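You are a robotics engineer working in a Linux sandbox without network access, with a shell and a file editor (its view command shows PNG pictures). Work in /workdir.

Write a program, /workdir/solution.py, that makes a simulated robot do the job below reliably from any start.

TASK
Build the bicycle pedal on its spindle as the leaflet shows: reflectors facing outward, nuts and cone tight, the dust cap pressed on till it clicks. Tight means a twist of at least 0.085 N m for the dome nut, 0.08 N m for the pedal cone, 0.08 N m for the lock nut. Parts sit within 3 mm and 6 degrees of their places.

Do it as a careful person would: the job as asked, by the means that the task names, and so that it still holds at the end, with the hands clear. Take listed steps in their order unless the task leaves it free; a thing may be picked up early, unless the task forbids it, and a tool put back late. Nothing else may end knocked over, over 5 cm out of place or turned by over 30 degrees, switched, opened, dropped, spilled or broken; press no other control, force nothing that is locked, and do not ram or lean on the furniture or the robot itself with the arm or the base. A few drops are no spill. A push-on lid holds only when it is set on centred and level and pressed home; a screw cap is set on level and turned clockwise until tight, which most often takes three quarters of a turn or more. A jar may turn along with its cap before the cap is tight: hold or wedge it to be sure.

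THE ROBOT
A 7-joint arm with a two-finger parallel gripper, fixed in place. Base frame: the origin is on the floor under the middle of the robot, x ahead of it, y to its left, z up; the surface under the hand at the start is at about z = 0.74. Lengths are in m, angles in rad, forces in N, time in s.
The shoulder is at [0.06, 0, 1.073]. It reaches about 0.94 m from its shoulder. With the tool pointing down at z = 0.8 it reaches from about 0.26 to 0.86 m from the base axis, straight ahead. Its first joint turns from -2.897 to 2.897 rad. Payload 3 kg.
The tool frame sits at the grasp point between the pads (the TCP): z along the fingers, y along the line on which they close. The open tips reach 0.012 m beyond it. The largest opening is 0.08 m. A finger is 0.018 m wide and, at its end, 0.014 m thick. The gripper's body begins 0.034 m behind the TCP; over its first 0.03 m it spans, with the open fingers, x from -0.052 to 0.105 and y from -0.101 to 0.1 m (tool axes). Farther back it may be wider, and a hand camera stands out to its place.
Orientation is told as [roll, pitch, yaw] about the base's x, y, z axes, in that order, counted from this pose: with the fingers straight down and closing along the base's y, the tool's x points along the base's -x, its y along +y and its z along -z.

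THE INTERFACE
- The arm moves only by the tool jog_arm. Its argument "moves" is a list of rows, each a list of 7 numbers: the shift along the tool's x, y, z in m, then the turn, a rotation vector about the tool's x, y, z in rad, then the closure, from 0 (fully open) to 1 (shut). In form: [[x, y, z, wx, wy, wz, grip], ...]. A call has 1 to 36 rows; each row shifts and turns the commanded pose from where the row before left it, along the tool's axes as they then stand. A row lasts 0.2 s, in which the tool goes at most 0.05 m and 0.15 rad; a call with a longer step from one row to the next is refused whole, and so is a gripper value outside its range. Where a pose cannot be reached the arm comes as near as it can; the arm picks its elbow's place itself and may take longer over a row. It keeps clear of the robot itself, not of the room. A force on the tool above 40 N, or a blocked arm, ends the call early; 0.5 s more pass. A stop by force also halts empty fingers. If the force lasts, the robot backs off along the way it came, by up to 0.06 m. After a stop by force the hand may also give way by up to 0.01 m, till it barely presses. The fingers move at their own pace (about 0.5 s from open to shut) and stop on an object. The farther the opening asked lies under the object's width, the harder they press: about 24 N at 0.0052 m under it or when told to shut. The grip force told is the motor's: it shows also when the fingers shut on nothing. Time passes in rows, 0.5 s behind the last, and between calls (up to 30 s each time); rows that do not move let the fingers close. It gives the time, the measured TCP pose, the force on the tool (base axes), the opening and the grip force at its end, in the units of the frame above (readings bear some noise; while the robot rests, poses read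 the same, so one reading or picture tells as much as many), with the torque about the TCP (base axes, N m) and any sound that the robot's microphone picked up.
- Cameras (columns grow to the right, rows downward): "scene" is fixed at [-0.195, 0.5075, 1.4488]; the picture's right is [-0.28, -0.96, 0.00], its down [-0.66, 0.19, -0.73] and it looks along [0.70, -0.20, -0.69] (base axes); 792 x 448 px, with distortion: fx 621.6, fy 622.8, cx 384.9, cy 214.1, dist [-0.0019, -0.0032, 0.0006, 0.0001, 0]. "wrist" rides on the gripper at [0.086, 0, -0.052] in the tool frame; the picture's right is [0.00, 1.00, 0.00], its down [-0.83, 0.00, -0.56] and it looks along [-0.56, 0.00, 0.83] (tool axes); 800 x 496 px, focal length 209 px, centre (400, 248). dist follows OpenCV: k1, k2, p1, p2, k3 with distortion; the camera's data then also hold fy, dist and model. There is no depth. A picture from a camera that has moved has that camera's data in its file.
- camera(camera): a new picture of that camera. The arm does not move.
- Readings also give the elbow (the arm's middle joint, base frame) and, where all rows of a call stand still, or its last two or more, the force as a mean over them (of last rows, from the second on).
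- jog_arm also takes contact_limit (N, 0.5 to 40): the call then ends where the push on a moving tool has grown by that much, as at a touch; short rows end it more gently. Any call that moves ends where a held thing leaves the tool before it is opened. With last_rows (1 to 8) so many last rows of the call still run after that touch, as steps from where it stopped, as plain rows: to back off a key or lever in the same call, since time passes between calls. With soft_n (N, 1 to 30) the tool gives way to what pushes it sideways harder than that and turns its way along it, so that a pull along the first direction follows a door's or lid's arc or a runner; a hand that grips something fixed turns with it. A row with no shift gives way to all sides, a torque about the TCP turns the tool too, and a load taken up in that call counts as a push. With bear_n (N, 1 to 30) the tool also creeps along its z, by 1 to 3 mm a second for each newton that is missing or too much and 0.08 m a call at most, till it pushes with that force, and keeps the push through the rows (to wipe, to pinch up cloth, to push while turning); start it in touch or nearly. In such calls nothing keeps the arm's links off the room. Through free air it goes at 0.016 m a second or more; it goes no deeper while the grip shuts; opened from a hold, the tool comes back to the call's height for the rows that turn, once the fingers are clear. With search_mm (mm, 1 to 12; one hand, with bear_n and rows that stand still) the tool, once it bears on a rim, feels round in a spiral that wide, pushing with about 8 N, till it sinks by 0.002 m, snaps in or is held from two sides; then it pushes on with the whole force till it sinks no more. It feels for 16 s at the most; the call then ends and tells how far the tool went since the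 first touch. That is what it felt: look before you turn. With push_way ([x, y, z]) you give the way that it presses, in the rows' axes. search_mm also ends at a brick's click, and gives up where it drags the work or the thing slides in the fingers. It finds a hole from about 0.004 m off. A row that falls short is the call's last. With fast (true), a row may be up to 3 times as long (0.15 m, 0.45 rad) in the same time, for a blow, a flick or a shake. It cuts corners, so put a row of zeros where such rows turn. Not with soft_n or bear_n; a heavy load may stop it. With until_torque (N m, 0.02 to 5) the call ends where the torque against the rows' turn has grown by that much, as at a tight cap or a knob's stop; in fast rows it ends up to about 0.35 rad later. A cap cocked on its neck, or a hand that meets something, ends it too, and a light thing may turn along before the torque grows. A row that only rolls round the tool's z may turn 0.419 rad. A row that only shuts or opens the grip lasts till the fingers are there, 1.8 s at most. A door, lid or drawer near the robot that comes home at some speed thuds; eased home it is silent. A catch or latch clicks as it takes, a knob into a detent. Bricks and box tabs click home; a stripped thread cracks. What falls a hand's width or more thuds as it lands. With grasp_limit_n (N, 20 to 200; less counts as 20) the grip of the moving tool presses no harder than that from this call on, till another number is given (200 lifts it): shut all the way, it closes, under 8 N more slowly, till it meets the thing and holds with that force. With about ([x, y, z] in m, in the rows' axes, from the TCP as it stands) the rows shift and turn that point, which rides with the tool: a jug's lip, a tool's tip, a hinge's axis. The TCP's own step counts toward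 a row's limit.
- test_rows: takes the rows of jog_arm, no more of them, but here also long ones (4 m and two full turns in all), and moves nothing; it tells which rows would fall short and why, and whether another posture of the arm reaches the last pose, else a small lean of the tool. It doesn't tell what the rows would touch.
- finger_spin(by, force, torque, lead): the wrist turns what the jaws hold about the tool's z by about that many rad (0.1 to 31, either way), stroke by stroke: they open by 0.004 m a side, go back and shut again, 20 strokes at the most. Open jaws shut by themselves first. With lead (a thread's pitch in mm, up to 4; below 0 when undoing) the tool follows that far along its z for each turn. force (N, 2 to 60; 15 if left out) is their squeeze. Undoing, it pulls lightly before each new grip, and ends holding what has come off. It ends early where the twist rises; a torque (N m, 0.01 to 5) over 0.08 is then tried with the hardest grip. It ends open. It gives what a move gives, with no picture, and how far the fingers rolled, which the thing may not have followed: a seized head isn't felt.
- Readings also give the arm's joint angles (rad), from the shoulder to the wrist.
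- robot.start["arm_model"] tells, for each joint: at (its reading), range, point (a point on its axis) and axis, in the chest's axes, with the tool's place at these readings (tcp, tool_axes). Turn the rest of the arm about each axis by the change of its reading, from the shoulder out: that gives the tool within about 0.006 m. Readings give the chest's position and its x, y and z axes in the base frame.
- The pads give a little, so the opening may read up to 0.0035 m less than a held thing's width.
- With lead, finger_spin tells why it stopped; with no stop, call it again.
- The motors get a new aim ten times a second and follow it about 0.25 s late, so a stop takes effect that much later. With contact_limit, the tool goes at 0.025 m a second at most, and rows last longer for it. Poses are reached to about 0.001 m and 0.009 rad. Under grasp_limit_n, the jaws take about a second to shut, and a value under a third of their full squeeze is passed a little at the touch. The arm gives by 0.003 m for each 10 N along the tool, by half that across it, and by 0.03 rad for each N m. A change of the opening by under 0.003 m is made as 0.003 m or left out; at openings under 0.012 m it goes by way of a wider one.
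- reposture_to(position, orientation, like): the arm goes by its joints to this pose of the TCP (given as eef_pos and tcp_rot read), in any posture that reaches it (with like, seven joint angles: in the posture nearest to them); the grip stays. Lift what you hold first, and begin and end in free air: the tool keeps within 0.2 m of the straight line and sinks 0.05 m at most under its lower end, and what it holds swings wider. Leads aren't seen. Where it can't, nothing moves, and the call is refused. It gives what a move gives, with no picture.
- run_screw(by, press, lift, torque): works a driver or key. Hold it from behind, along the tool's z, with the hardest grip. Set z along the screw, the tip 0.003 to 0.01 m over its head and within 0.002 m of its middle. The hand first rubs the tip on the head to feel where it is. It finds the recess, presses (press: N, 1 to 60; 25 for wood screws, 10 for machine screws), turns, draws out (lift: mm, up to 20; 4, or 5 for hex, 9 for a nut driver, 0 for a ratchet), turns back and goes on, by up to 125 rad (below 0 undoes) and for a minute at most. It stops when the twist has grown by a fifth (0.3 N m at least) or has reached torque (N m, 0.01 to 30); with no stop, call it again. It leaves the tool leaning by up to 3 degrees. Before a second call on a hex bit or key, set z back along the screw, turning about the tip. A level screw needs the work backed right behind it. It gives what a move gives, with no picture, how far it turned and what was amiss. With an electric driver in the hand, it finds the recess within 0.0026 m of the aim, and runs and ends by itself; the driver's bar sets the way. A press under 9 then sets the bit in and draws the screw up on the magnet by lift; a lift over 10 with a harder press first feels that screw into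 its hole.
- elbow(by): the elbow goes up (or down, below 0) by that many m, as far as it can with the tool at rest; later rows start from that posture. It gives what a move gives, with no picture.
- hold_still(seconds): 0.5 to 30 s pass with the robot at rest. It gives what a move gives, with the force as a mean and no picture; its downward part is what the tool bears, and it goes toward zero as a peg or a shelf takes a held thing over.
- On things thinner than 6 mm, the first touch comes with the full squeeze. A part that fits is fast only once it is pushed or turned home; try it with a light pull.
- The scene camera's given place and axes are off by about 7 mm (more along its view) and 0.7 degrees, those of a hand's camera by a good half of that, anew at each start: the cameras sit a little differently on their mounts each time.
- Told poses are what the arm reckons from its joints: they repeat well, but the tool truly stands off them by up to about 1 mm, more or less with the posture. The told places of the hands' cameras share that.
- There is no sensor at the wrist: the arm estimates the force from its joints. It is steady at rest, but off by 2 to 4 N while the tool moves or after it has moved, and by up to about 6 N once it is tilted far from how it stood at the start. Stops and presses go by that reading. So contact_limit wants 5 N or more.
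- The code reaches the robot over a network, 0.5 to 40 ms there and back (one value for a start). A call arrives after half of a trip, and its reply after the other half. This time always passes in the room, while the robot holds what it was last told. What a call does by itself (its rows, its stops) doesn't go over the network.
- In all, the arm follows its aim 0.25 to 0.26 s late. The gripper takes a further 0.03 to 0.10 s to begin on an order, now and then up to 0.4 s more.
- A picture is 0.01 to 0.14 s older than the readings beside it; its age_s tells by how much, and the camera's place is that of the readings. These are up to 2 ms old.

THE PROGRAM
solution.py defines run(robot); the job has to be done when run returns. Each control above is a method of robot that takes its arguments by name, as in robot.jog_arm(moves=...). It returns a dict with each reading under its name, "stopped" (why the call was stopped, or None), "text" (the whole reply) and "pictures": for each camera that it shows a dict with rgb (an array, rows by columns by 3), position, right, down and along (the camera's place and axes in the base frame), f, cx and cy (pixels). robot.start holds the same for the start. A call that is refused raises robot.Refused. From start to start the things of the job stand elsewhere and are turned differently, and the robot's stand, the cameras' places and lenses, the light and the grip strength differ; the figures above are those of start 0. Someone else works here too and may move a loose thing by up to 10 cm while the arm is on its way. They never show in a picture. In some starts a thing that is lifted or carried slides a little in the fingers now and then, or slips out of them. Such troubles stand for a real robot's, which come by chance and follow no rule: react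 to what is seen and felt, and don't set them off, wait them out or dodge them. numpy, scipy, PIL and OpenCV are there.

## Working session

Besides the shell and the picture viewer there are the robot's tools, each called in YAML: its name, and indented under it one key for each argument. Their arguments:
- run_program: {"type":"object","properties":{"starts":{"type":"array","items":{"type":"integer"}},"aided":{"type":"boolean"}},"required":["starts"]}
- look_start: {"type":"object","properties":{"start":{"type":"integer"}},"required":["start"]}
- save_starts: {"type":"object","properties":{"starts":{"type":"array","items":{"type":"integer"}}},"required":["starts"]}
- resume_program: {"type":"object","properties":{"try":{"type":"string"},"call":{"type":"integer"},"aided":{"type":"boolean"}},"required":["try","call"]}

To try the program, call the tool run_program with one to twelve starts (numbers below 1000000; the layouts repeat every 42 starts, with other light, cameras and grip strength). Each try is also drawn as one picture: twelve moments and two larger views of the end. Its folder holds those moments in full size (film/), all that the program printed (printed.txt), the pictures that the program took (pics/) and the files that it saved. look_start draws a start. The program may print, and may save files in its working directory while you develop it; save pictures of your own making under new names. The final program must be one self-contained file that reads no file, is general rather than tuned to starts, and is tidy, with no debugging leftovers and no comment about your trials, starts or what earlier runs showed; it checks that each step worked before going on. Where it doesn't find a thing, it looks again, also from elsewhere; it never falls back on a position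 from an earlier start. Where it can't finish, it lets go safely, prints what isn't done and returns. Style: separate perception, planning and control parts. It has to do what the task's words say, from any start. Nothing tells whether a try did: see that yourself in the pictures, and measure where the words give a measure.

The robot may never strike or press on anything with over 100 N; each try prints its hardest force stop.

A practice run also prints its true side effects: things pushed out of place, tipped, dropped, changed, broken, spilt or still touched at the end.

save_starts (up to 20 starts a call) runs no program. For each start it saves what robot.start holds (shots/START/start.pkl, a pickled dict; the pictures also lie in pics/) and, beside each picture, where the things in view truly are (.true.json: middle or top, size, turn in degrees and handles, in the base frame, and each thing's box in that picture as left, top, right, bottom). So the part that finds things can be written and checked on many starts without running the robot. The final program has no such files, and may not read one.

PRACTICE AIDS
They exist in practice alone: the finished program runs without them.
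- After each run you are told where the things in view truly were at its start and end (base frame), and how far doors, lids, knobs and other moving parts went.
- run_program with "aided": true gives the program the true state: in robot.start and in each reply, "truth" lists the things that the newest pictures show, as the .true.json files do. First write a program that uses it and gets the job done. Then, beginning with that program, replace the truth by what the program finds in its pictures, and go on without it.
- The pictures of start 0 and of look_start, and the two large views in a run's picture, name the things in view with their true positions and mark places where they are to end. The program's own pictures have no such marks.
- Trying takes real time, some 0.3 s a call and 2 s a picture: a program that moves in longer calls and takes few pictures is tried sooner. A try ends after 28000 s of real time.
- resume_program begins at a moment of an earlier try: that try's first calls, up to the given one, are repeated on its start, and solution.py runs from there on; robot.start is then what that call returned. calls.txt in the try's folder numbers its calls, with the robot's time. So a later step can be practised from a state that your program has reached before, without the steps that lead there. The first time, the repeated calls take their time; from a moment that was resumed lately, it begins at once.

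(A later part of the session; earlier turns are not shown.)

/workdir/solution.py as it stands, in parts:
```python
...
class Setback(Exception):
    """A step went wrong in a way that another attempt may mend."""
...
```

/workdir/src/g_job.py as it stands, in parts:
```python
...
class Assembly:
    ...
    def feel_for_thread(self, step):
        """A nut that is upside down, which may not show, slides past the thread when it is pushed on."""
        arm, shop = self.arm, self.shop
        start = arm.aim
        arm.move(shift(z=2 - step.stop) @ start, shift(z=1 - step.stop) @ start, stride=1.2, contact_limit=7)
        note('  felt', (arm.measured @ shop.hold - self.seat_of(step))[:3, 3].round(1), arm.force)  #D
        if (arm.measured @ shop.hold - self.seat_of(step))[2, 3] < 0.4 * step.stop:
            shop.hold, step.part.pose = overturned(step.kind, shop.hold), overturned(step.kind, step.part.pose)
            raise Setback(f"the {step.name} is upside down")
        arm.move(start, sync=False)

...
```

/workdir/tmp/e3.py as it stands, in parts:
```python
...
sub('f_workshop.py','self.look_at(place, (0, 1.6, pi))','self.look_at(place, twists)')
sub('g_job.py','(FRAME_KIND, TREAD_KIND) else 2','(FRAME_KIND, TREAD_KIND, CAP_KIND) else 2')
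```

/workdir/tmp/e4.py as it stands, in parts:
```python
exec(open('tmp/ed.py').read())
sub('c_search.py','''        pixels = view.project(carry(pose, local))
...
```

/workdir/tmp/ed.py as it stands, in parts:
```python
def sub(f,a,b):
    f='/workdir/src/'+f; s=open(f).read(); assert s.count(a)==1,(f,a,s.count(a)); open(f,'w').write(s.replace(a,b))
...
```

View /workdir/tmp/m1.png

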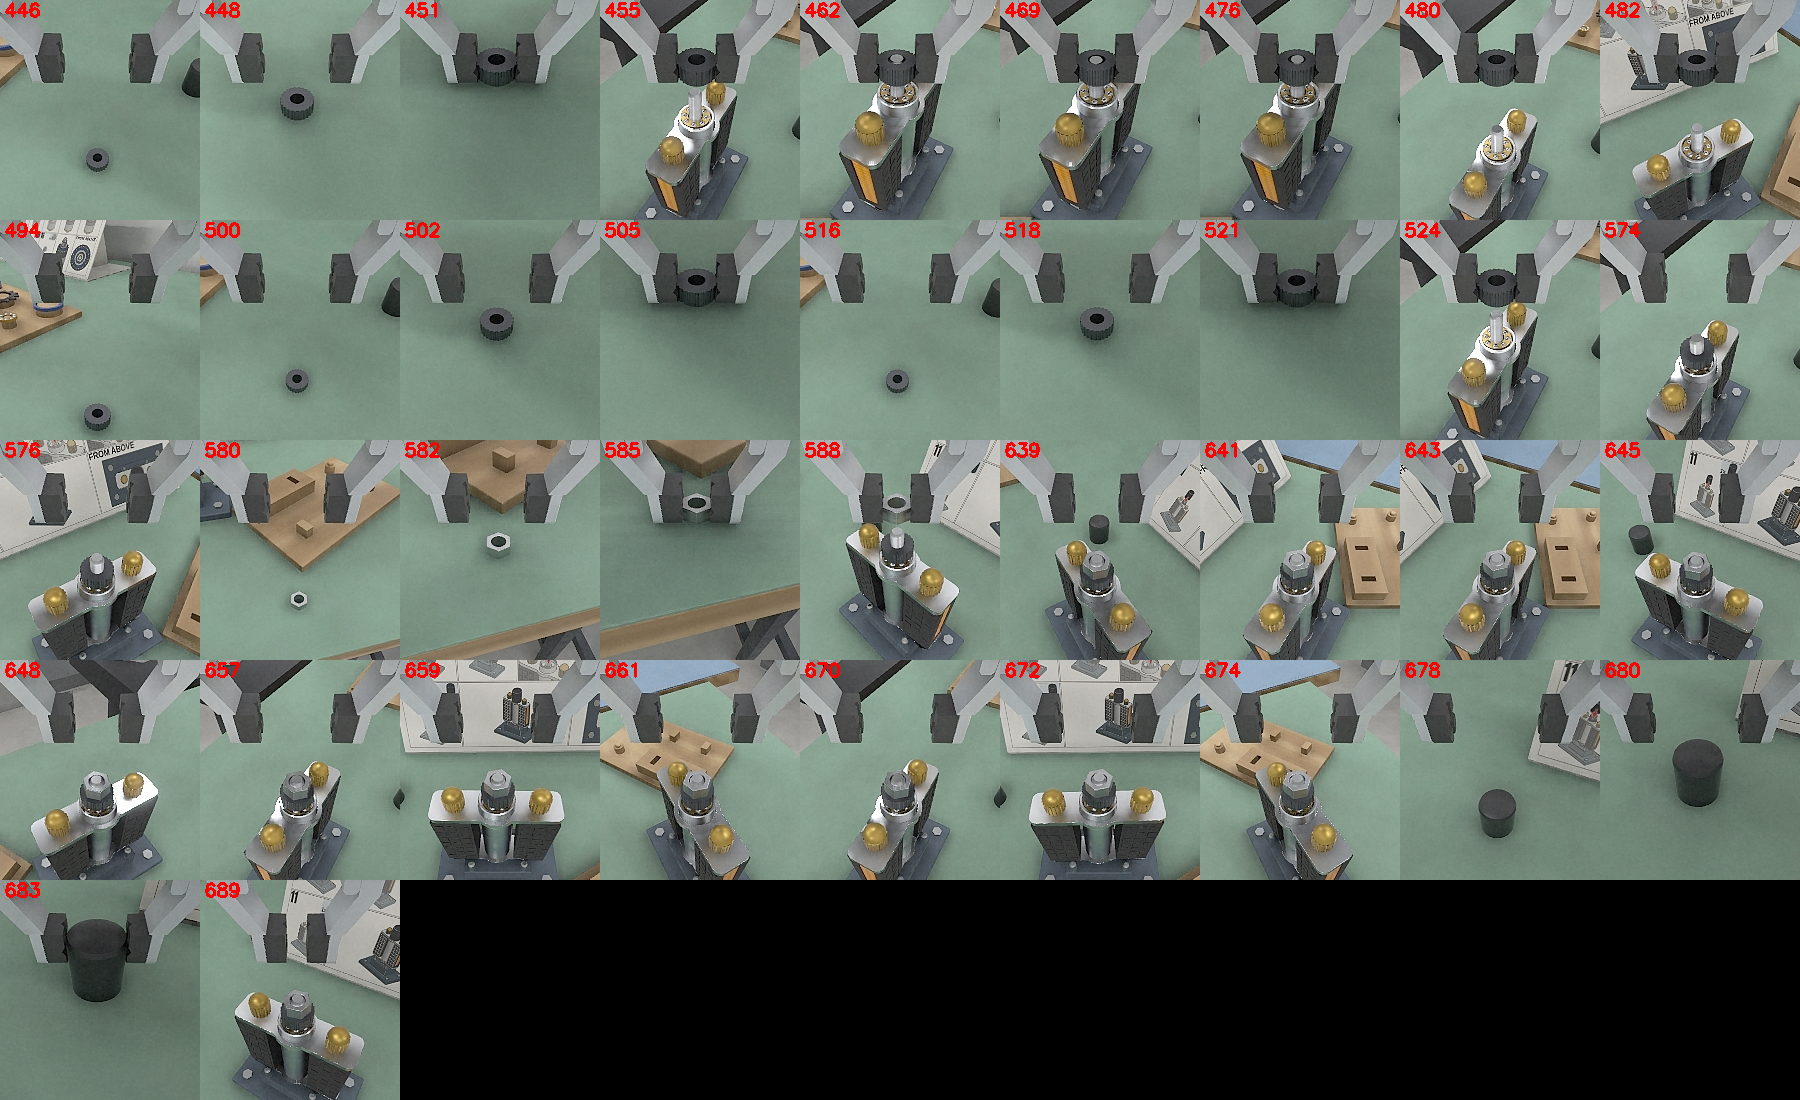

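```bash
cd /workdir; cat > tmp/e5.py <<'E'
exec(open('tmp/ed.py').read())
sub('g_job.py','raise Setback(f"the {step.name} is upside down")','raise Setback(f"the {step.name} misses its thread, and may be upside down")')
E
python3 tmp/e5.py; sh mkfinal.sh; sh mk.sh; sed -i 's/^DROPS=0/DROPS=3/' solution.py; rm -rf src_054; cp -r src src_054
```

```text
unused ['_', '__init__', '__str__', 'run']
undefined []
2564 lines; long: []
```

run_program:
  starts: [1092,1093,1094,1095,1096,1097,1098,1099,1100,1101,1102,1103]
  aided: true

```text
start 1092: the program ran to its end; ended at 2170 s after 982 calls; force stops 1, the hardest at 40 N; side effects: none; picture: runs/054_start1092/film.png
truly, at the start (base frame, m): pedal ball race middle [0.576, 0.184, 0.762], turned -47.0 degrees; pedal ball race middle [0.617, 0.233, 0.762], turned -47.0 degrees; pedal frame middle [0.304, 0.305, 0.782], turned -97.0 degrees; rubber tread middle [0.329, 0.385, 0.774], turned -30.0 degrees; pedal reflector middle [0.534, 0.32, 0.779], turned 133.0 degrees; rubber tread middle [0.261, 0.429, 0.774], turned 140.0 degrees; pedal reflector middle [0.568, 0.284, 0.779], turned -47.0 degrees; end plate middle [0.511, 0.25, 0.764], turned -47.0 degrees; dome nut middle [0.454, 0.433, 0.747], turned 7.0 degrees; dome nut middle [0.729, 0.427, 0.747], turned -67.0 degrees; pedal cone middle [0.488, 0.102, 0.745], turned -85.0 degrees; lock nut middle [0.425, 0.303, 0.744], turned -33.0 degrees; dust cap middle [0.346, 0.456, 0.757], turned 115.0 degrees
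truly, at the end (base frame, m): pedal frame middle [0.395, 0.395, 0.821], turned -44.0 degrees; rubber tread middle [0.417, 0.375, 0.816], turned -45.0 degrees; rubber tread middle [0.374, 0.414, 0.816], turned 134.0 degrees; pedal reflector middle [0.423, 0.367, 0.819], turned -45.0 degrees; end plate middle [0.394, 0.395, 0.852], turned -43.0 degrees; dome nut middle [0.375, 0.414, 0.861], turned -130.0 degrees; dome nut middle [0.415, 0.375, 0.861], turned -12.0 degrees; dust cap middle [0.395, 0.395, 0.872], turned -23.0 degrees; pedal leaflet middle [0.521, 0.645, 0.873], turned -30.0 degrees; pedal parts board middle [0.553, 0.249, 0.753], turned -47.0 degrees
Setback: the part has left the fingers.
Setback: the part has left the fingers.
Setback: the part has left the fingers.
Setback: the part has left the fingers.
Setback: the part has left the fingers.
Setback: the part has left the fingers.
The pedal is built.

start 1093: the program ran to its end; ended at 1740 s after 691 calls; force stops 0; side effects: none; picture: runs/054_start1093/film.png
truly, at the start (base frame, m): pedal ball race middle [0.398, 0.373, 0.762], turned -45.0 degrees; pedal ball race middle [0.437, 0.423, 0.762], turned -45.0 degrees; pedal frame middle [-0.06, 0.695, 0.782], turned 76.0 degrees; rubber tread middle [0.072, 0.776, 0.774], turned -134.0 degrees; pedal reflector middle [0.351, 0.507, 0.779], turned 135.0 degrees; rubber tread middle [0.139, 0.635, 0.774], turned -169.0 degrees; pedal reflector middle [0.387, 0.472, 0.779], turned -45.0 degrees; end plate middle [0.331, 0.437, 0.764], turned -45.0 degrees; dome nut middle [0.185, 0.388, 0.747], turned 60.0 degrees; dome nut middle [0.322, 0.577, 0.747], turned -33.0 degrees; pedal cone middle [0.255, 0.62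, 0.745], turned 103.0 degrees; lock nut middle [0.14, 0.486, 0.744], turned 110.0 degrees; dust cap middle [0.174, 0.516, 0.757], turned 116.0 degrees
truly, at the end (base frame, m): pedal frame middle [0.218, 0.571, 0.821], turned 136.0 degrees; rubber tread middle [0.239, 0.551, 0.816], turned -44.0 degrees; rubber tread middle [0.196, 0.591, 0.816], turned 138.0 degrees; end plate middle [0.217, 0.571, 0.852], turned -44.0 degrees; dome nut middle [0.197, 0.59, 0.861], turned 87.0 degrees; dome nut middle [0.238, 0.552, 0.861], turned -24.0 degrees; dust cap middle [0.218, 0.571, 0.872], turned 178.0 degrees; pedal leaflet middle [0.397, 0.767, 0.873], turned -58.0 degrees; pedal parts board middle [0.373, 0.437, 0.753], turned -45.0 degrees
Setback: the part has left the fingers.
Setback: the part has left the fingers.
Setback: the part has left the fingers.
The pedal is built.

start 1094: the program ran to its end; ended at 1598 s after 648 calls; force stops 0; side effects: none; picture: runs/054_start1094/film.png
truly, at the start (base frame, m): pedal ball race middle [0.573, 0.497, 0.762], turned -44.0 degrees; pedal ball race middle [0.611, 0.547, 0.762], turned -44.0 degrees; pedal frame middle [0.279, 0.7, 0.782], turned -121.0 degrees; rubber tread middle [0.169, 0.737, 0.774], turned -10.0 degrees; pedal reflector middle [0.524, 0.63, 0.779], turned 136.0 degrees; rubber tread middle [0.412, 0.738, 0.774], turned 14.0 degrees; pedal reflector middle [0.56, 0.596, 0.779], turned -44.0 degrees; end plate middle [0.505, 0.559, 0.764], turned -44.0 degrees; dome nut middle [0.468, 0.508, 0.747], turned 117.0 degrees; dome nut middle [0.696, 0.591, 0.747], turned -164.0 degrees; pedal cone middle [0.353, 0.605, 0.745], turned -117.0 degrees; lock nut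 middle [0.545, 0.732, 0.744], turned -93.0 degrees; dust cap middle [0.325, 0.645, 0.757], turned 22.0 degrees
truly, at the end (base frame, m): pedal frame middle [0.395, 0.677, 0.821], turned -45.0 degrees; rubber tread middle [0.415, 0.657, 0.816], turned -47.0 degrees; pedal reflector middle [0.422, 0.649, 0.819], turned -47.0 degrees; rubber tread middle [0.374, 0.698, 0.816], turned 134.0 degrees; end plate middle [0.395, 0.677, 0.852], turned -44.0 degrees; dome nut middle [0.414, 0.658, 0.861], turned -153.0 degrees; dome nut middle [0.375, 0.697, 0.861], turned 160.0 degrees; dust cap middle [0.395, 0.677, 0.872], turned 113.0 degrees; pedal parts board middle [0.547, 0.56, 0.753], turned -44.0 degrees; pedal leaflet middle [0.609, 0.932, 0.873], turned -37.0 degrees
Setback: the part has left the fingers.
Setback: the part has left the fingers.
The pedal is built.

start 1095: the program ran to its end; ended at 1837 s after 765 calls; force stops 0; side effects: none; picture: runs/054_start1095/film.png
truly, at the start (base frame, m): pedal ball race middle [0.506, 0.266, 0.762], turned -48.0 degrees; pedal ball race middle [0.548, 0.314, 0.762], turned -48.0 degrees; pedal frame middle [0.208, 0.666, 0.782], turned 48.0 degrees; rubber tread middle [0.441, 0.521, 0.774], turned 16.0 degrees; pedal reflector middle [0.468, 0.403, 0.779], turned 132.0 degrees; rubber tread middle [0.32, 0.394, 0.774], turned -57.0 degrees; pedal reflector middle [0.501, 0.366, 0.779], turned -48.0 degrees; end plate middle [0.443, 0.334, 0.764], turned -48.0 degrees; dome nut middle [0.501, 0.592, 0.747], turned 159.0 degrees; dome nut middle [0.245, 0.387, 0.747], turned 67.0 degrees; pedal cone middle [0.267, 0.621, 0.745], turned -159.0 degrees; lock nut middle [0.505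, 0.543, 0.744], turned -65.0 degrees; dust cap middle [0.25, 0.509, 0.757], turned 27.0 degrees; pedal parts board middle [0.485, 0.331, 0.753], turned -48.0 degrees
truly, at the end (base frame, m): pedal frame middle [0.359, 0.501, 0.821], turned 134.0 degrees; rubber tread middle [0.339, 0.522, 0.816], turned 134.0 degrees; rubber tread middle [0.379, 0.48, 0.816], turned -48.0 degrees; pedal reflector middle [0.386, 0.473, 0.819], turned -48.0 degrees; end plate middle [0.359, 0.501, 0.852], turned -46.0 degrees; dome nut middle [0.379, 0.481, 0.861], turned -165.0 degrees; dome nut middle [0.34, 0.521, 0.861], turned 109.0 degrees; dust cap middle [0.359, 0.501, 0.872], turned 127.0 degrees; pedal parts board middle [0.486, 0.331, 0.753], turned -48.0 degrees; pedal leaflet middle [0.556, 0.803, 0.873], turned -49.0 degrees
Setback: the part has left the fingers.
Setback: the part has left the fingers.
Setback: the dome nut is not where it was.
Setback: the part has left the fingers.
The pedal is built.

start 1096: the program ran to its end; ended at 1775 s after 712 calls; force stops 0; side effects: none; picture: runs/054_start1096/film.png
truly, at the start (base frame, m): pedal ball race middle [0.473, 0.393, 0.762], turned -46.0 degrees; pedal ball race middle [0.514, 0.442, 0.762], turned -46.0 degrees; pedal frame middle [0.178, 0.626, 0.782], turned -168.0 degrees; rubber tread middle [0.293, 0.691, 0.774], turned 101.0 degrees; pedal reflector middle [0.431, 0.528, 0.779], turned 134.0 degrees; rubber tread middle [0.241, 0.546, 0.774], turned 166.0 degrees; pedal reflector middle [0.465, 0.492, 0.779], turned -46.0 degrees; end plate middle [0.408, 0.458, 0.764], turned -46.0 degrees; dome nut middle [0.321, 0.517, 0.747], turned 113.0 degrees; dome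 nut middle [0.126, 0.548, 0.747], turned -58.0 degrees; pedal cone middle [0.352, 0.71, 0.745], turned -117.0 degrees; lock nut middle [0.271, 0.491, 0.744], turned 48.0 degrees; dust cap middle [0.462, 0.588, 0.757], turned 155.0 degrees
truly, at the end (base frame, m): pedal frame middle [0.324, 0.606, 0.821], turned 137.0 degrees; rubber tread middle [0.302, 0.626, 0.816], turned 139.0 degrees; pedal reflector middle [0.353, 0.58, 0.819], turned -45.0 degrees; rubber tread middle [0.346, 0.586, 0.816], turned -45.0 degrees; end plate middle [0.324, 0.606, 0.852], turned -43.0 degrees; dome nut middle [0.345, 0.587, 0.861], turned 146.0 degrees; dome nut middle [0.304, 0.625, 0.861], turned -50.0 degrees; dust cap middle [0.324, 0.606, 0.872], turned -155.0 degrees; pedal parts board middle [0.451, 0.457, 0.753], turned -46.0 degrees; pedal leaflet middle [0.58, 0.761, 0.873], turned -39.0 degrees
Setback: the part has left the fingers.
Setback: the part has left the fingers.
Setback: the part has left the fingers.
The pedal is built.

start 1097: the program ran to its end; ended at 28 s after 31 calls; force stops 0; side effects: none; picture: runs/054_start1097/film.png
truly, at the start (base frame, m): pedal ball race middle [0.387, 0.395, 0.762], turned -54.0 degrees; pedal ball race middle [0.433, 0.438, 0.762], turned -54.0 degrees; pedal frame middle [0.152, 0.633, 0.782], turned -123.0 degrees; rubber tread middle [0.186, 0.729, 0.774], turned 30.0 degrees; pedal reflector middle [0.362, 0.535, 0.779], turned 126.0 degrees; rubber tread middle [0.347, 0.627, 0.774], turned -85.0 degrees; pedal reflector middle [0.392, 0.495, 0.779], turned -54.0 degrees; end plate middle [0.33, 0.468, 0.764], turned -54.0 degrees; dome nut middle [0.316, 0.377, 0.747],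 turned -152.0 degrees; dome nut middle [0.209, 0.689, 0.747], turned -92.0 degrees; pedal cone middle [0.045, 0.581, 0.745], turned -76.0 degrees; lock nut middle [0.416, 0.578, 0.744], turned -73.0 degrees; dust cap middle [0.03, 0.761, 0.757], turned -51.0 degrees
truly, at the end (base frame, m): pedal ball race middle [0.387, 0.395, 0.762], turned -54.0 degrees; pedal ball race middle [0.433, 0.438, 0.762], turned -54.0 degrees; pedal frame middle [0.152, 0.633, 0.782], turned -123.0 degrees; rubber tread middle [0.186, 0.729, 0.774], turned 30.0 degrees; pedal reflector middle [0.362, 0.535, 0.779], turned 126.0 degrees; rubber tread middle [0.347, 0.627, 0.774], turned -85.0 degrees; pedal reflector middle [0.392, 0.495, 0.779], turned -54.0 degrees; end plate middle [0.33, 0.468, 0.764], turned -54.0 degrees; dome nut middle [0.316, 0.377, 0.747], turned -152.0 degrees; dome nut middle [0.209, 0.689, 0.747], turned -92.0 degrees; pedal cone middle [0.045, 0.581, 0.745], turned -76.0 degrees; lock nut middle [0.416, 0.578, 0.744], turned -73.0 degrees; dust cap middle [0.03, 0.761, 0.757], turned -51.0 degrees; hub ball race middle [-0.067, 0.824, 0.762], turned -45.0 degrees
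Setback: the arm does not reach its goal.
Setback: the arm does not reach its goal.
Setback: the arm does not reach its goal.
Stopped: there were too many setbacks.
Not done: the lower ball race is not fitted; the frame is not fitted; the tread is not fitted; the tread is not fitted; the reflector is not fitted; the reflector is not fitted; the end plate is not fitted; the dome nut is not fitted; the dome nut is not fitted; the upper ball race is not fitted; the cone is not fitted; the lock nut is not fitted; the dust cap is not fitted.

start 1098: the program ran to its end; ended at 1686 s after 690 calls; force stops 0; side effects: none; picture: runs/054_start1098/film.png
truly, at the start (base frame, m): pedal ball race middle [0.496, -0.523, 0.762], turned -135.0 degrees; pedal ball race middle [0.546, -0.563, 0.762], turned -135.0 degrees; pedal frame middle [0.829, -0.21, 0.782], turned 61.0 degrees; rubber tread middle [0.742, -0.314, 0.774], turned -110.0 degrees; pedal reflector middle [0.631, -0.478, 0.779], turned 45.0 degrees; rubber tread middle [0.708, -0.181, 0.774], turned -21.0 degrees; pedal reflector middle [0.595, -0.513, 0.779], turned -135.0 degrees; end plate middle [0.56, -0.457, 0.764], turned -135.0 degrees; dome nut middle [0.358, -0.532, 0.747], turned -114.0 degrees; dome nut middle [0.478, -0.341, 0.747], turned 38.0 degrees; pedal cone middle [0.597, -0.325, 0.745], turned 111.0 degrees; lock nut middle [0.452, -0.568, 0.744], turned -75.0 degrees; dust cap middle [0.562, -0.172, 0.757], turned 36.0 degrees
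truly, at the end (base frame, m): pedal frame middle [0.642, -0.36, 0.821], turned 44.0 degrees; rubber tread middle [0.62, -0.38, 0.816], turned -137.0 degrees; pedal reflector middle [0.614, -0.386, 0.819], turned -137.0 degrees; rubber tread middle [0.663, -0.339, 0.816], turned 46.0 degrees; end plate middle [0.642, -0.36, 0.852], turned -136.0 degrees; dome nut middle [0.621, -0.379, 0.861], turned 10.0 degrees; dome nut middle [0.662, -0.34, 0.861], turned 109.0 degrees; dust cap middle [0.642, -0.36, 0.872], turned 22.0 degrees; pedal parts board middle [0.559, -0.499, 0.753], turned -135.0 degrees; pedal leaflet middle [0.902, -0.512, 0.873], turned -140.0 degrees
Setback: the part has left the fingers.
Setback: the part has left the fingers.
Setback: the part has left the fingers.
The pedal is built.

start 1099: the program ran to its end; ended at 2005 s after 862 calls; force stops 0; side effects: none; picture: runs/054_start1099/film.png
truly, at the start (base frame, m): pedal ball race middle [0.484, 0.495, 0.762], turned -53.0 degrees; pedal ball race middle [0.53, 0.538, 0.762], turned -53.0 degrees; pedal frame middle [0.194, 0.662, 0.782], turned -73.0 degrees; rubber tread middle [0.324, 0.439, 0.774], turned -112.0 degrees; pedal reflector middle [0.458, 0.634, 0.779], turned 127.0 degrees; rubber tread middle [0.352, 0.649, 0.774], turned 134.0 degrees; pedal reflector middle [0.488, 0.594, 0.779], turned -53.0 degrees; end plate middle [0.427, 0.567, 0.764], turned -53.0 degrees; dome nut middle [0.346, 0.713, 0.747], turned 126.0 degrees; dome nut middle [0.4, 0.381, 0.747], turned -122.0 degrees; pedal cone middle [0.594, 0.493, 0.745], turned -42.0 degrees; lock nut middle [0.288, 0.464, 0.744], turned -7.0 degrees; dust cap middle [0.24, 0.809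, 0.757], turned 179.0 degrees
truly, at the end (base frame, m): pedal frame middle [0.288, 0.571, 0.821], turned -44.0 degrees; rubber tread middle [0.267, 0.591, 0.816], turned 135.0 degrees; rubber tread middle [0.31, 0.551, 0.816], turned -46.0 degrees; pedal reflector middle [0.261, 0.598, 0.819], turned 135.0 degrees; end plate middle [0.288, 0.571, 0.852], turned -43.0 degrees; dome nut middle [0.309, 0.552, 0.861], turned 139.0 degrees; dome nut middle [0.268, 0.591, 0.861], turned -53.0 degrees; dust cap middle [0.288, 0.571, 0.872], turned 107.0 degrees; pedal parts board middle [0.47, 0.561, 0.753], turned -53.0 degrees; pedal leaflet middle [0.536, 0.801, 0.873], turned -50.0 degrees
Setback: the part has left the fingers.
Setback: the part has left the fingers.
Setback: the part has left the fingers.
Setback: the part has left the fingers.
The pedal is built.

start 1100: the program ran to its end; ended at 1906 s after 795 calls; force stops 1, the hardest at 40 N; side effects: none; picture: runs/054_start1100/film.png
truly, at the start (base frame, m): pedal ball race middle [0.473, 0.367, 0.762], turned -53.0 degrees; pedal ball race middle [0.519, 0.41, 0.762], turned -53.0 degrees; pedal frame middle [0.216, 0.366, 0.782], turned 83.0 degrees; rubber tread middle [0.078, 0.571, 0.774], turned -62.0 degrees; pedal reflector middle [0.448, 0.506, 0.779], turned 127.0 degrees; rubber tread middle [0.289, 0.572, 0.774], turned -135.0 degrees; pedal reflector middle [0.477, 0.466, 0.779], turned -53.0 degrees; end plate middle [0.416, 0.439, 0.764], turned -53.0 degrees; dome nut middle [0.154, 0.66, 0.747], turned 131.0 degrees; dome nut middle [0.46, 0.289, 0.747], turned 20.0 degrees; pedal cone middle [0.313, 0.287, 0.745], turned -141.0 degrees; lock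 nut middle [0.374, 0.361, 0.744], turned 143.0 degrees; dust cap middle [0.175, 0.601, 0.757], turned -64.0 degrees
truly, at the end (base frame, m): pedal frame middle [0.288, 0.501, 0.821], turned 134.0 degrees; rubber tread middle [0.308, 0.479, 0.816], turned -47.0 degrees; pedal reflector middle [0.314, 0.472, 0.819], turned -47.0 degrees; rubber tread middle [0.267, 0.522, 0.816], turned 135.0 degrees; end plate middle [0.287, 0.501, 0.852], turned -46.0 degrees; dome nut middle [0.307, 0.481, 0.861], turned 122.0 degrees; dome nut middle [0.268, 0.521, 0.861], turned 75.0 degrees; dust cap middle [0.288, 0.501, 0.872], turned -62.0 degrees; pedal parts board middle [0.458, 0.433, 0.753], turned -53.0 degrees; pedal leaflet middle [0.535, 0.665, 0.873], turned -40.0 degrees
Setback: the part has left the fingers.
Setback: the part has left the fingers.
Setback: the part has left the fingers.
Setback: the hand does not come down to the part.
Setback: the hand does not come down to the part.
Setback: the hand does not come down to the part.
Setback: the jaws closed to 0.0 mm on the reflector.
The pedal is built.

start 1101: the program ran to its end; ended at 690 s after 334 calls; force stops 1, the hardest at 40 N; side effects: none; picture: runs/054_start1101/film.png
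truly, at the start (base frame, m): pedal ball race middle [0.419, 0.43, 0.762], turned -59.0 degrees; pedal ball race middle [0.469, 0.469, 0.762], turned -59.0 degrees; pedal frame middle [-0.042, 0.724, 0.782], turned 36.0 degrees; rubber tread middle [0.158, 0.658, 0.774], turned 28.0 degrees; pedal reflector middle [0.407, 0.571, 0.779], turned 121.0 degrees; rubber tread middle [0.203, 0.688, 0.774], turned -16.0 degrees; pedal reflector middle [0.433, 0.528, 0.779], turned -59.0 degrees; end plate middle [0.369, 0.508, 0.764], turned -59.0 degrees; dome nut middle [0.272, 0.735, 0.747], turned 139.0 degrees; dome nut middle [0.043, 0.597, 0.747], turned 92.0 degrees; pedal cone middle [0.266, 0.378, 0.745], turned 26.0 degrees; lock nut middle [0.369, 0.357, 0.744], turned 41.0 degrees; dust cap middle [0.173, 0.43, 0.757], turned 112.0 degrees
truly, at the end (base frame, m): pedal ball race middle [0.253, 0.607, 0.78], turned -33.0 degrees; pedal ball race middle [0.469, 0.469, 0.762], turned -59.0 degrees; pedal frame middle [-0.089, 0.803, 0.755], turned 51.0 degrees; rubber tread middle [0.158, 0.658, 0.774], turned 28.0 degrees; pedal reflector middle [0.407, 0.571, 0.779], turned 121.0 degrees; rubber tread middle [0.203, 0.688, 0.774], turned -16.0 degrees; pedal reflector middle [0.433, 0.528, 0.779], turned -59.0 degrees; end plate middle [0.369, 0.508, 0.764], turned -59.0 degrees; dome nut middle [0.272, 0.735, 0.747], turned 139.0 degrees; dome nut middle [0.043, 0.597, 0.747], turned 92.0 degrees; pedal cone middle [0.266, 0.378, 0.745], turned 26.0 degrees; lock nut middle [0.369, 0.357, 0.744], turned 41.0 degrees; dust cap middle [0.173, 0.43, 0.757], turned 112.0 degrees; pawl middle [-0.07, 0.832, 0.757], turned -46.0 degrees; hub ball race middle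 [-0.038, 0.862, 0.762], turned -46.0 degrees; pawl middle [-0.105, 0.869, 0.757], turned -44.0 degrees
Setback: the part has left the fingers.
Setback: the hand does not come down to the part.
Setback: the hand does not come down to the part.
Setback: the hand does not come down to the part.
Setback: the hand does not come down to the part.
Setback: the hand does not come down to the part.
Setback: the hand does not come down to the part.
Setback: the hand does not come down to the part.
Setback: the hand does not come down to the part.
Setback: the hand does not come down to the part.
Stopped: there were too many setbacks.
Not done: the frame is not fitted; the tread is not fitted; the tread is not fitted; the reflector is not fitted; the reflector is not fitted; the end plate is not fitted; the dome nut is not fitted; the dome nut is not fitted; the upper ball race is not fitted; the cone is not fitted; the lock nut is not fitted; the dust cap is not fitted.

start 1102: the program ran to its end; ended at 2115 s after 911 calls; force stops 0; side effects: none; picture: runs/054_start1102/film.png
truly, at the start (base frame, m): pedal ball race middle [0.715, -0.057, 0.762], turned -90.0 degrees; pedal ball race middle [0.778, -0.05, 0.762], turned -90.0 degrees; pedal frame middle [0.692, 0.437, 0.782], turned -6.0 degrees; rubber tread middle [0.824, 0.42, 0.774], turned -87.0 degrees; pedal reflector middle [0.778, 0.07, 0.779], turned 90.0 degrees; rubber tread middle [0.611, 0.278, 0.774], turned -135.0 degrees; pedal reflector middle [0.778, 0.02, 0.779], turned -90.0 degrees; end plate middle [0.713, 0.035, 0.764], turned -90.0 degrees; dome nut middle [0.554, 0.092, 0.747], turned -48.0 degrees; dome nut middle [0.613, 0.043, 0.747], turned 165.0 degrees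; pedal cone middle [0.618, 0.137, 0.745], turned -59.0 degrees; lock nut middle [0.533, 0.292, 0.744], turned -21.0 degrees; dust cap middle [0.765, 0.205, 0.757], turned -96.0 degrees
truly, at the end (base frame, m): pedal frame middle [0.708, 0.201, 0.821], turned 89.0 degrees; rubber tread middle [0.708, 0.231, 0.816], turned 91.0 degrees; pedal reflector middle [0.706, 0.162, 0.819], turned -91.0 degrees; rubber tread middle [0.707, 0.171, 0.816], turned -90.0 degrees; end plate middle [0.708, 0.201, 0.852], turned -91.0 degrees; dome nut middle [0.708, 0.229, 0.861], turned -7.0 degrees; dome nut middle [0.707, 0.173, 0.861], turned 149.0 degrees; dust cap middle [0.708, 0.201, 0.872], turned -73.0 degrees; pedal leaflet middle [0.922, 0.143, 0.873], turned -89.0 degrees; pedal parts board middle [0.743, 0.005, 0.753], turned -90.0 degrees
Setback: the part has left the fingers.
Setback: the part has left the fingers.
Setback: the part has left the fingers.
Setback: the part has left the fingers.
Setback: the jaws closed to 0.0 mm on the dome nut.
Setback: the part has left the fingers.
Setback: the part has left the fingers.
The pedal is built.

start 1103: the program ran to its end; ended at 1796 s after 744 calls; force stops 0; side effects: none; picture: runs/054_start1103/film.png
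truly, at the start (base frame, m): pedal ball race middle [0.589, 0.402, 0.762], turned -44.0 degrees; pedal ball race middle [0.628, 0.453, 0.762], turned -44.0 degrees; pedal frame middle [0.361, 0.518, 0.782], turned -44.0 degrees; rubber tread middle [0.201, 0.695, 0.774], turned -26.0 degrees; pedal reflector middle [0.542, 0.536, 0.779], turned 136.0 degrees; rubber tread middle [0.502, 0.59, 0.774], turned 161.0 degrees; pedal reflector middle [0.578, 0.501, 0.779], turned -44.0 degrees; end plate middle [0.522, 0.465, 0.764], turned -44.0 degrees; dome nut middle [0.297, 0.784, 0.747], turned -35.0 degrees; dome nut middle [0.455, 0.55, 0.747], turned -132.0 degrees; pedal cone middle [0.334, 0.733, 0.745], turned 49.0 degrees; lock nut middle [0.426, 0.76, 0.744], turned 118.0 degrees; dust cap middle [0.262, 0.492, 0.757], turned 134.0 degrees
truly, at the end (base frame, m): pedal frame middle [0.395, 0.606, 0.821], turned -44.0 degrees; rubber tread middle [0.373, 0.626, 0.816], turned 138.0 degrees; rubber tread middle [0.416, 0.586, 0.816], turned -45.0 degrees; pedal reflector middle [0.422, 0.58, 0.819], turned -45.0 degrees; end plate middle [0.395, 0.606, 0.852], turned -43.0 degrees; dome nut middle [0.415, 0.587, 0.861], turned 165.0 degrees; dome nut middle [0.375, 0.626, 0.861], turned -132.0 degrees; dust cap middle [0.395, 0.606, 0.872], turned 121.0 degrees; pedal leaflet middle [0.626, 0.752, 0.873], turned -45.0 degrees; pedal parts board middle [0.564, 0.466, 0.753], turned -44.0 degrees
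Setback: the part has left the fingers.
Setback: the dome nut is not where it was.
Setback: the part has left the fingers.
Setback: the part has left the fingers.
The pedal is built.
```

```bash
cd /workdir; cut -c1-330 runs/054_start1097/log.txt | head -24; grep -l "054_start\|x" /dev/null; for r in runs/0*_start{5,47,89,1055}; do echo $r; head -4 $r/log.txt | cut -c1-200; done 2>/dev/null | head -30
```

```text
1 r1 jog_arm {'moves': 2} t1 [-154.5  356.1 1069.5] [0.0, 0.0, 0.0] F[0.0, 0.0, -0.1] M[0.0, 0.0, 0.0] g80.0/0 q0.97
2 r2 jog_arm {'moves': 13} t4 [ -83.5  426.2 1069.2] [-0.003, -0.003, 0.456] F[-0.6, -0.5, 0.6] M[0.18, -0.01, 0.04] g80.0/0 q1.12 {'out of reach, approached as far as the arm can': "row 5 (row 5: the arm would meet the robot's body; short by 0.018 m and 0.087 rad)"}
3 r3 jog_arm {'moves': 8} t6 [6.0000e-01 5.0800e+02 1.0663e+03] [0.004, -0.003, 0.997] F[-1.0, 1.7, 0.2] M[-0.26, -0.33, -0.01] g80.0/0 q1.18 {'out of reach, approached as far as the arm can': "row 5 (row 5: the arm would meet the robot's body; short by 0.021 m and 0.087 rad)"}
4 r4 jog_arm {'moves': 4} t6 [1.0000e-01 5.0780e+02 1.0664e+03] [0.004, -0.005, 0.995] F[-1.0, 1.9, 0.0] M[-0.26, -0.32, -0.03] g80.0/0 q1.18 {'out of reach, approached as far as the arm can': "row 1 (row 1: the arm would meet the robot's body; short by 0.025 m and 0.122 rad)"}
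# SETBACK the arm does not reach its goal [   0.  508. 1066.]
5 r5 jog_arm {'moves': 5} t8 [5.0000e-01 5.0700e+02 1.0716e+03] [0.004, -0.005, 0.995] F[-1.0, 2.1, -1.1] M[0.0, -0.11, -0.02] g80.0/0 q1.18 {'out of reach, approached as far as the arm can': "row 2 (row 2: the arm would meet the robot's body; short by 0.005 m and 0.0 rad)"}
6 r5 jog_arm {'moves': 4} t8 [6.0000e-01 5.0700e+02 1.0715e+03] [0.004, -0.005, 0.995] F[-1.2, 2.1, -1.2] M[-0.01, -0.12, -0.01] g80.0/0 q1.18 {'out of reach, approached as far as the arm can': "row 1 (row 1: the arm would meet the robot's body; short by 0.005 m and 0.0 rad)"}
7 r6 jog_arm {'moves': 4} t9 [6.0000e-01 5.0700e+02 1.0716e+03] [0.004, -0.005, 0.995] F[-1.2, 2.1, -1.1] M[0.01, -0.12, -0.03] g80.0/0 q1.18 {'out of reach, approached as far as the arm can': "row 1 (row 1: the arm would meet the robot's body; short by 0.005 m and 0.0 rad)"}
8 r6 jog_arm {'moves': 5} t10 [6.0000e-01 5.0700e+02 1.0716e+03] [0.004, -0.005, 0.995] F[-1.2, 2.1, -1.2] M[-0.01, -0.12, -0.03] g80.0/0 q1.18 {'out of reach, approached as far as the arm can': "row 1 (row 1: the arm would meet the robot's body; short by 0.005 m and 0.0 rad)"}
9 r7 jog_arm {'moves': 5} t10 [6.0000e-01 5.0700e+02 1.0716e+03] [0.004, -0.005, 0.995] F[-1.3, 2.2, -1.2] M[-0.01, -0.12, -0.02] g80.0/0 q1.18 {'out of reach, approached as far as the arm can': "row 1 (row 1: the arm would meet the robot's body; short by 0.005 m and 0.0 rad)"}
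10 r7 jog_arm {'moves': 5} t11 [6.0000e-01 5.0700e+02 1.0716e+03] [0.004, -0.005, 0.995] F[-1.2, 2.2, -1.2] M[-0.02, -0.13, -0.03] g80.0/0 q1.18 {'out of reach, approached as far as the arm can': "row 1 (row 1: the arm would meet the robot's body; short by 0.005 m and 0.0 rad)"}
11 r8 jog_arm {'moves': 2} t12 [6.0000e-01 5.0700e+02 1.0716e+03] [0.004, -0.005, 0.995] F[-1.2, 2.2, -1.2] M[-0.03, -0.12, -0.01] g80.0/0 q1.18
12 r9 jog_arm {'moves': 6} t13 [6.0000e-01 5.0700e+02 1.0716e+03] [0.004, -0.005, 0.995] F[-1.1, 2.1, -1.0] M[0.01, -0.14, 0.0] g80.0/0 q1.18 {'out of reach, approached as far as the arm can': "row 2 (row 2: the arm would meet the robot's body; short by 0.026 m and 0.122 rad)"}
13 r9 jog_arm {'moves': 4} t14 [6.0000e-01 5.0700e+02 1.0716e+03] [0.004, -0.005, 0.995] F[-1.1, 2.2, -1.2] M[-0.02, -0.12, -0.01] g80.0/0 q1.18 {'out of reach, approached as far as the arm can': "row 1 (row 1: the arm would meet the robot's body; short by 0.026 m and 0.122 rad)"}
14 r10 jog_arm {'moves': 4} t14 [6.0000e-01 5.0700e+02 1.0716e+03] [0.004, -0.005, 0.995] F[-1.2, 2.2, -1.2] M[-0.02, -0.12, -0.02] g80.0/0 q1.18 {'out of reach, approached as far as the arm can': "row 1 (row 1: the arm would meet the robot's body; short by 0.026 m and 0.122 rad)"}
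# SETBACK the arm does not reach its goal [1.000e+00 5.070e+02 1.072e+03]
15 r10 jog_arm {'moves': 5} t15 [6.0000e-01 5.0700e+02 1.0716e+03] [0.004, -0.005, 0.995] F[-1.1, 2.2, -1.1] M[-0.01, -0.11, -0.03] g80.0/0 q1.18 {'out of reach, approached as far as the arm can': "row 1 (row 1: the arm would meet the robot's body; short by 0.005 m and 0.0 rad)"}
16 r11 jog_arm {'moves': 5} t16 [6.0000e-01 5.0700e+02 1.0716e+03] [0.004, -0.005, 0.995] F[-1.0, 2.2, -1.2] M[-0.01, -0.11, -0.03] g80.0/0 q1.18 {'out of reach, approached as far as the arm can': "row 1 (row 1: the arm would meet the robot's body; short by 0.005 m and 0.0 rad)"}
17 r11 jog_arm {'moves': 5} t17 [6.0000e-01 5.0700e+02 1.0716e+03] [0.004, -0.005, 0.995] F[-1.1, 2.1, -1.2] M[-0.01, -0.12, -0.03] g80.0/0 q1.18 {'out of reach, approached as far as the arm can': "row 1 (row 1: the arm would meet the robot's body; short by 0.005 m and 0.0 rad)"}
18 r12 jog_arm {'moves': 5} t17 [6.0000e-01 5.0700e+02 1.0716e+03] [0.004, -0.005, 0.995] F[-1.1, 2.2, -1.3] M[-0.03, -0.12, -0.02] g80.0/0 q1.18 {'out of reach, approached as far as the arm can': "row 1 (row 1: the arm would meet the robot's body; short by 0.005 m and 0.0 rad)"}
19 r12 jog_arm {'moves': 5} t18 [6.0000e-01 5.0700e+02 1.0716e+03] [0.004, -0.005, 0.995] F[-1.1, 2.2, -1.2] M[0.0, -0.11, -0.01] g80.0/0 q1.18 {'out of reach, approached as far as the arm can': "row 1 (row 1: the arm would meet the robot's body; short by 0.005 m and 0.0 rad)"}
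20 r13 jog_arm {'moves': 5} t19 [6.0000e-01 5.0700e+02 1.0716e+03] [0.004, -0.005, 0.995] F[-1.2, 2.1, -1.1] M[0.0, -0.11, 0.0] g80.0/0 q1.18 {'out of reach, approached as far as the arm can': "row 1 (row 1: the arm would meet the robot's body; short by 0.005 m and 0.0 rad)"}
21 r13 jog_arm {'moves': 2} t20 [6.0000e-01 5.0700e+02 1.0716e+03] [0.004, -0.005, 0.995] F[-1.0, 2.1, -1.2] M[0.0, -0.09, -0.02] g80.0/0 q1.18
22 r14 jog_arm {'moves': 6} t21 [6.0000e-01 5.0700e+02 1.0716e+03] [0.004, -0.005, 0.995] F[-1.1, 2.1, -1.1] M[-0.01, -0.1, -0.01] g80.0/0 q1.18 {'out of reach, approached as far as the arm can': "row 2 (row 2: the arm would meet the robot's body; short by 0.026 m and 0.122 rad)"}
runs/029_start5
1 r0 jog_arm {'moves': 2} t1 [ -61.   432.9 1115.3] [0.002, 0.0, 0.0] F[0.0, 0.0, 0.0] M[-0.01, -0.01, 0.01] g80.0/0 q0.50
2 r2 jog_arm {'moves': 14} t4 [  53.4  547.9 1065.2] [0.0, 0.002, 1.345] F[1.1, 0.4, 1.1] M[-0.01, 0.16, 0.23] g80.0/0 q0.33
3 camera wrist shot 0
4 r3 jog_arm {'moves': 10} t7 [ 307.1  489.4 1065.4] [0.0, 0.002, 1.348] F[0.1, -0.6, 1.4] M[0.14, -0.01, 0.03] g80.0/0 q0.12
runs/031_start5
1 r0 jog_arm {'moves': 2} t1 [ -61.   432.9 1115.3] [0.002, 0.0, 0.0] F[-0.1, 0.0, 0.0] M[0.0, -0.01, -0.01] g80.0/0 q0.50
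2 r2 jog_arm {'moves': 14} t4 [  53.3  547.8 1065.5] [-0.002, 0.005, 1.342] F[0.4, 0.8, 0.8] M[-0.09, 0.09, 0.22] g80.0/0 q0.33
3 camera wrist shot 0
4 r4 jog_arm {'moves': 10} t7 [ 307.5  488.9 1064.9] [-0.004, 0.0, 1.342] F[0.1, -0.1, 1.3] M[0.07, 0.06, 0.05] g80.0/0 q0.12
runs/0*_start47
runs/042_start89
1 r1 jog_arm {'moves': 3} t1 [ 191.9  347.  1065.7] [0.0, 0.0, 0.0] F[3.9, -0.1, -1.1] M[-0.09, 0.57, -0.13] g80.1/0 q0.00
2 r2 jog_arm {'moves': 13} t4 [ 330.8  459.5 1065.2] [0.002, 0.003, 1.279] F[2.5, -0.4, -0.1] M[-0.03, 0.41, 0.14] g80.1/0 q-0.22
3 camera wrist shot 0
4 r4 jog_arm {'moves': 10} t7 [  81.2  533.1 1064.5] [0.002, 0.003, 1.279] F[2.5, 0.8, -0.2] M[-0.12, 0.45, 0.05] g80.1/0 q0.09
runs/048_start1055
1 r1 jog_arm {'moves': 2} t1 [ 421.9  346.7 1094.8] [-0.001, 0.002, -0.002] F[0.0, 0.1, 0.1] M[0.0, 0.0, 0.01] g80.0/0 q0.02
2 r3 jog_arm {'moves': 13} t4 [ 338.4  453.8 1064.6] [0.0, 0.002, 1.267] F[-2.6, 0.3, 0.3] M[0.16, -0.12, 0.09] g80.0/0 q0.12
3 camera wrist shot 0
4 r5 jog_arm {'moves': 10} t7 [  89.9  531.6 1065.5] [-0.002, 0.0, 1.267] F[-1.1, -1.0, -1.4] M[0.22, 0.08, -0.04] g80.0/0 q0.41
```

View /workdir/runs/054_start1097/film.png

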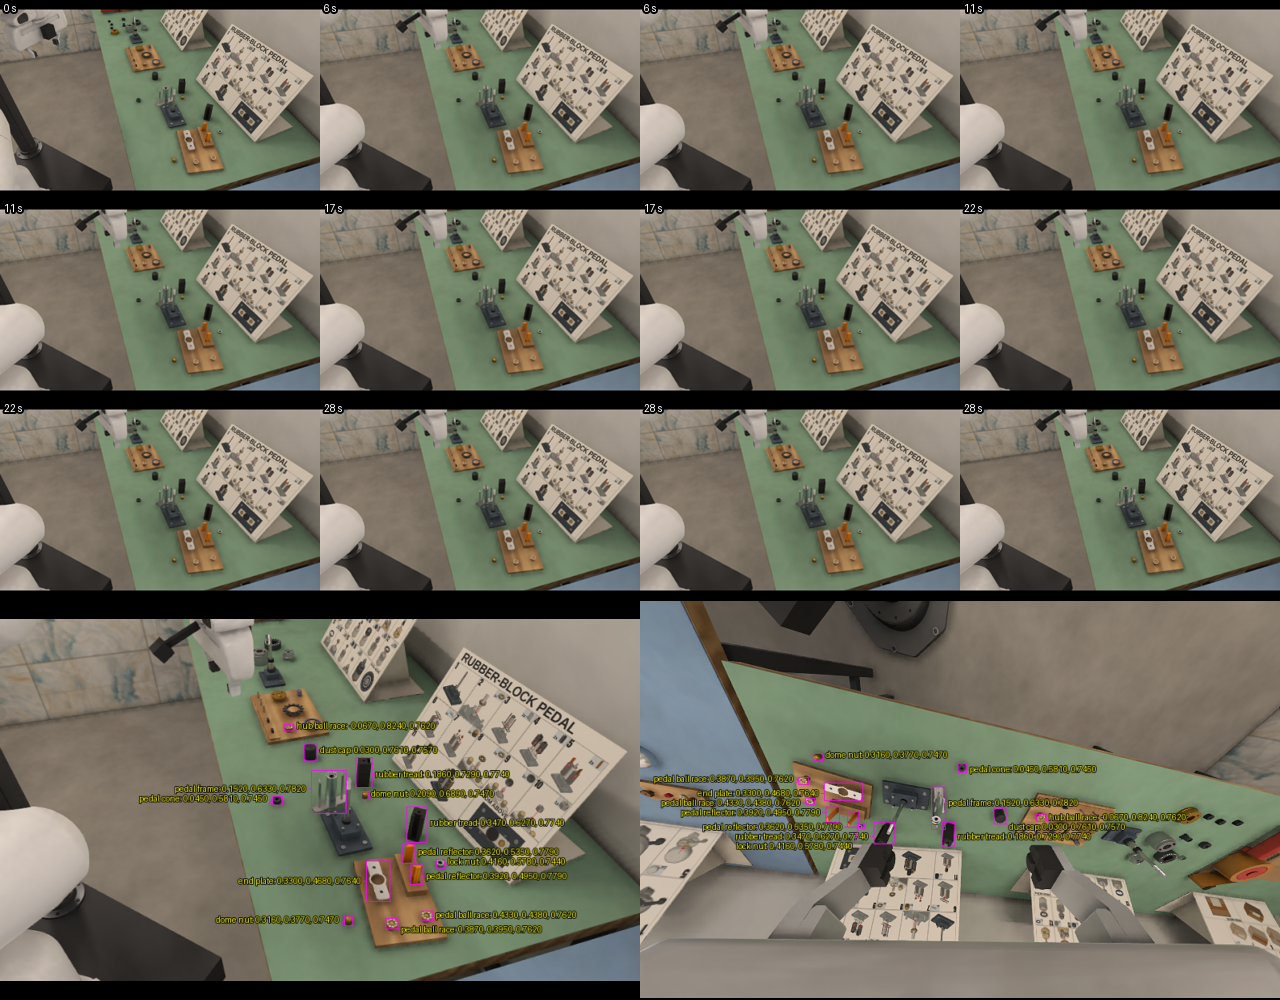

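```bash
cd /workdir; for f in runs/0*/log.txt; do head -1 $f | grep "^1 r" | sed -E "s/.*t[0-9]+ (\[[^]]*\]) (\[[^]]*\]).* q(-?[0-9.]+).*/\3 \1 \2/" | sed "s|$| ${f#runs/}|"; done | sort -n | awk '{k=$1" "$2" "$3; if(!(k in s)){s[k]=1; print}}' > tmp/o1.txt; wc -l tmp/o1.txt; head -5 tmp/o1.txt; tail -14 tmp/o1.txt; ls shots | wc -l; du -sh shots; df -h /workdir | tail -1
```

```text
116 tmp/o1.txt
-0.96 [ 339.4 -346.6 1065.1] [0.0, 0.0, -0.002] 042_start99/log.txt
-0.95 [ 429.8 -314.1 1120.6] [0.0, 0.002, 0.0] 036_start81/log.txt
-0.81 [ 402.8 -294.7 1084.6] [0.0, 0.0, 0.0] 033_start28/log.txt
-0.73 [ 427.1 -230.3 1072.7] [0.0, 0.0, 0.0] 051_start1072/log.txt
-0.50 [ 546.6 -105.6 1065.1] [0.0, 0.0, -0.002] 051_start1078/log.txt
0.53 [ -39.3  393.3 1064.9] [0.0, 0.0, 0.0] 029_start1/log.txt
0.54 [-133.4  466.6 1114. ] [0.0, 0.0, -0.002] 034_start29/log.txt
0.55 [  49.6  493.  1137.2] [0.0, -0.002, 0.0] 036_start53/log.txt
0.59 [  20.5  423.7 1144.8] [0.0, 0.0, 0.0] 031_start36/log.txt
0.60 [  11.9  511.9 1065.1] [0.002, 0.002, 0.002] 037_start55/log.txt
0.61 [  13.6  414.  1096.5] [0.0, 0.0, 0.0] 054_start1100/log.txt
0.64 [6.0000e-01 3.8210e+02 1.0648e+03] [0.0, 0.0, 0.0] 050_start1066/log.txt
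0.74 [  -7.7  480.7 1064.8] [0.0, 0.002, 0.0] 054_start1096/log.txt
0.74 [  25.3  478.4 1109.2] [0.0, 0.0, -0.002] 042_start100/log.txt
0.78 [ -33.5  461.1 1129.9] [0.0, 0.0, 0.002] 030_start13/log.txt
0.80 [ -66.6  465.3 1117.6] [0.002, 0.0, 0.0] 031_start23/log.txt
0.97 [-154.5  356.1 1069.5] [0.0, 0.0, 0.0] 054_start1097/log.txt
1 r1 jog_arm {'moves': 2} t1 [  20.5  423.7 1144.8] [0.0, 0.0, 0.0] F[0.2, -0.1, 0.1] M[0.0, 0.03, 0.0] g79.9/0  024_start36/log.txt
1.12 [ -57.6  509.4 1065.1] [0.002, 0.0, 0.0] 051_start1071/log.txt
44
141M	shots
/dev/vda        252G   16G   66G  20% /
```

save_starts:
  starts: [1097,2000,2001,2002,2003,2004,2005,2006,2007,2008,2009,2010,2011,2012,2013,2014,2015,2016,2017,2018]

```text
shots/1097: start.pkl, pics/000_scene.true.json, pics/000_wrist.true.json
shots/2000: start.pkl, pics/000_scene.true.json, pics/000_wrist.true.json
shots/2001: start.pkl, pics/000_scene.true.json, pics/000_wrist.true.json
shots/2002: start.pkl, pics/000_scene.true.json, pics/000_wrist.true.json
shots/2003: start.pkl, pics/000_scene.true.json, pics/000_wrist.true.json
shots/2004: start.pkl, pics/000_scene.true.json, pics/000_wrist.true.json
shots/2005: start.pkl, pics/000_scene.true.json, pics/000_wrist.true.json
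shots/2006: start.pkl, pics/000_scene.true.json, pics/000_wrist.true.json
shots/2007: start.pkl, pics/000_scene.true.json, pics/000_wrist.true.json
shots/2008: start.pkl, pics/000_scene.true.json, pics/000_wrist.true.json
shots/2009: start.pkl, pics/000_scene.true.json, pics/000_wrist.true.json
shots/2010: start.pkl, pics/000_scene.true.json, pics/000_wrist.true.json
shots/2011: start.pkl, pics/000_scene.true.json, pics/000_wrist.true.json
shots/2012: start.pkl, pics/000_scene.true.json, pics/000_wrist.true.json
shots/2013: start.pkl, pics/000_scene.true.json, pics/000_wrist.true.json
shots/2014: start.pkl, pics/000_scene.true.json, pics/000_wrist.true.json
shots/2015: start.pkl, pics/000_scene.true.json, pics/000_wrist.true.json
shots/2016: start.pkl, pics/000_scene.true.json, pics/000_wrist.true.json
shots/2017: start.pkl, pics/000_scene.true.json, pics/000_wrist.true.json
shots/2018: start.pkl, pics/000_scene.true.json, pics/000_wrist.true.json
```

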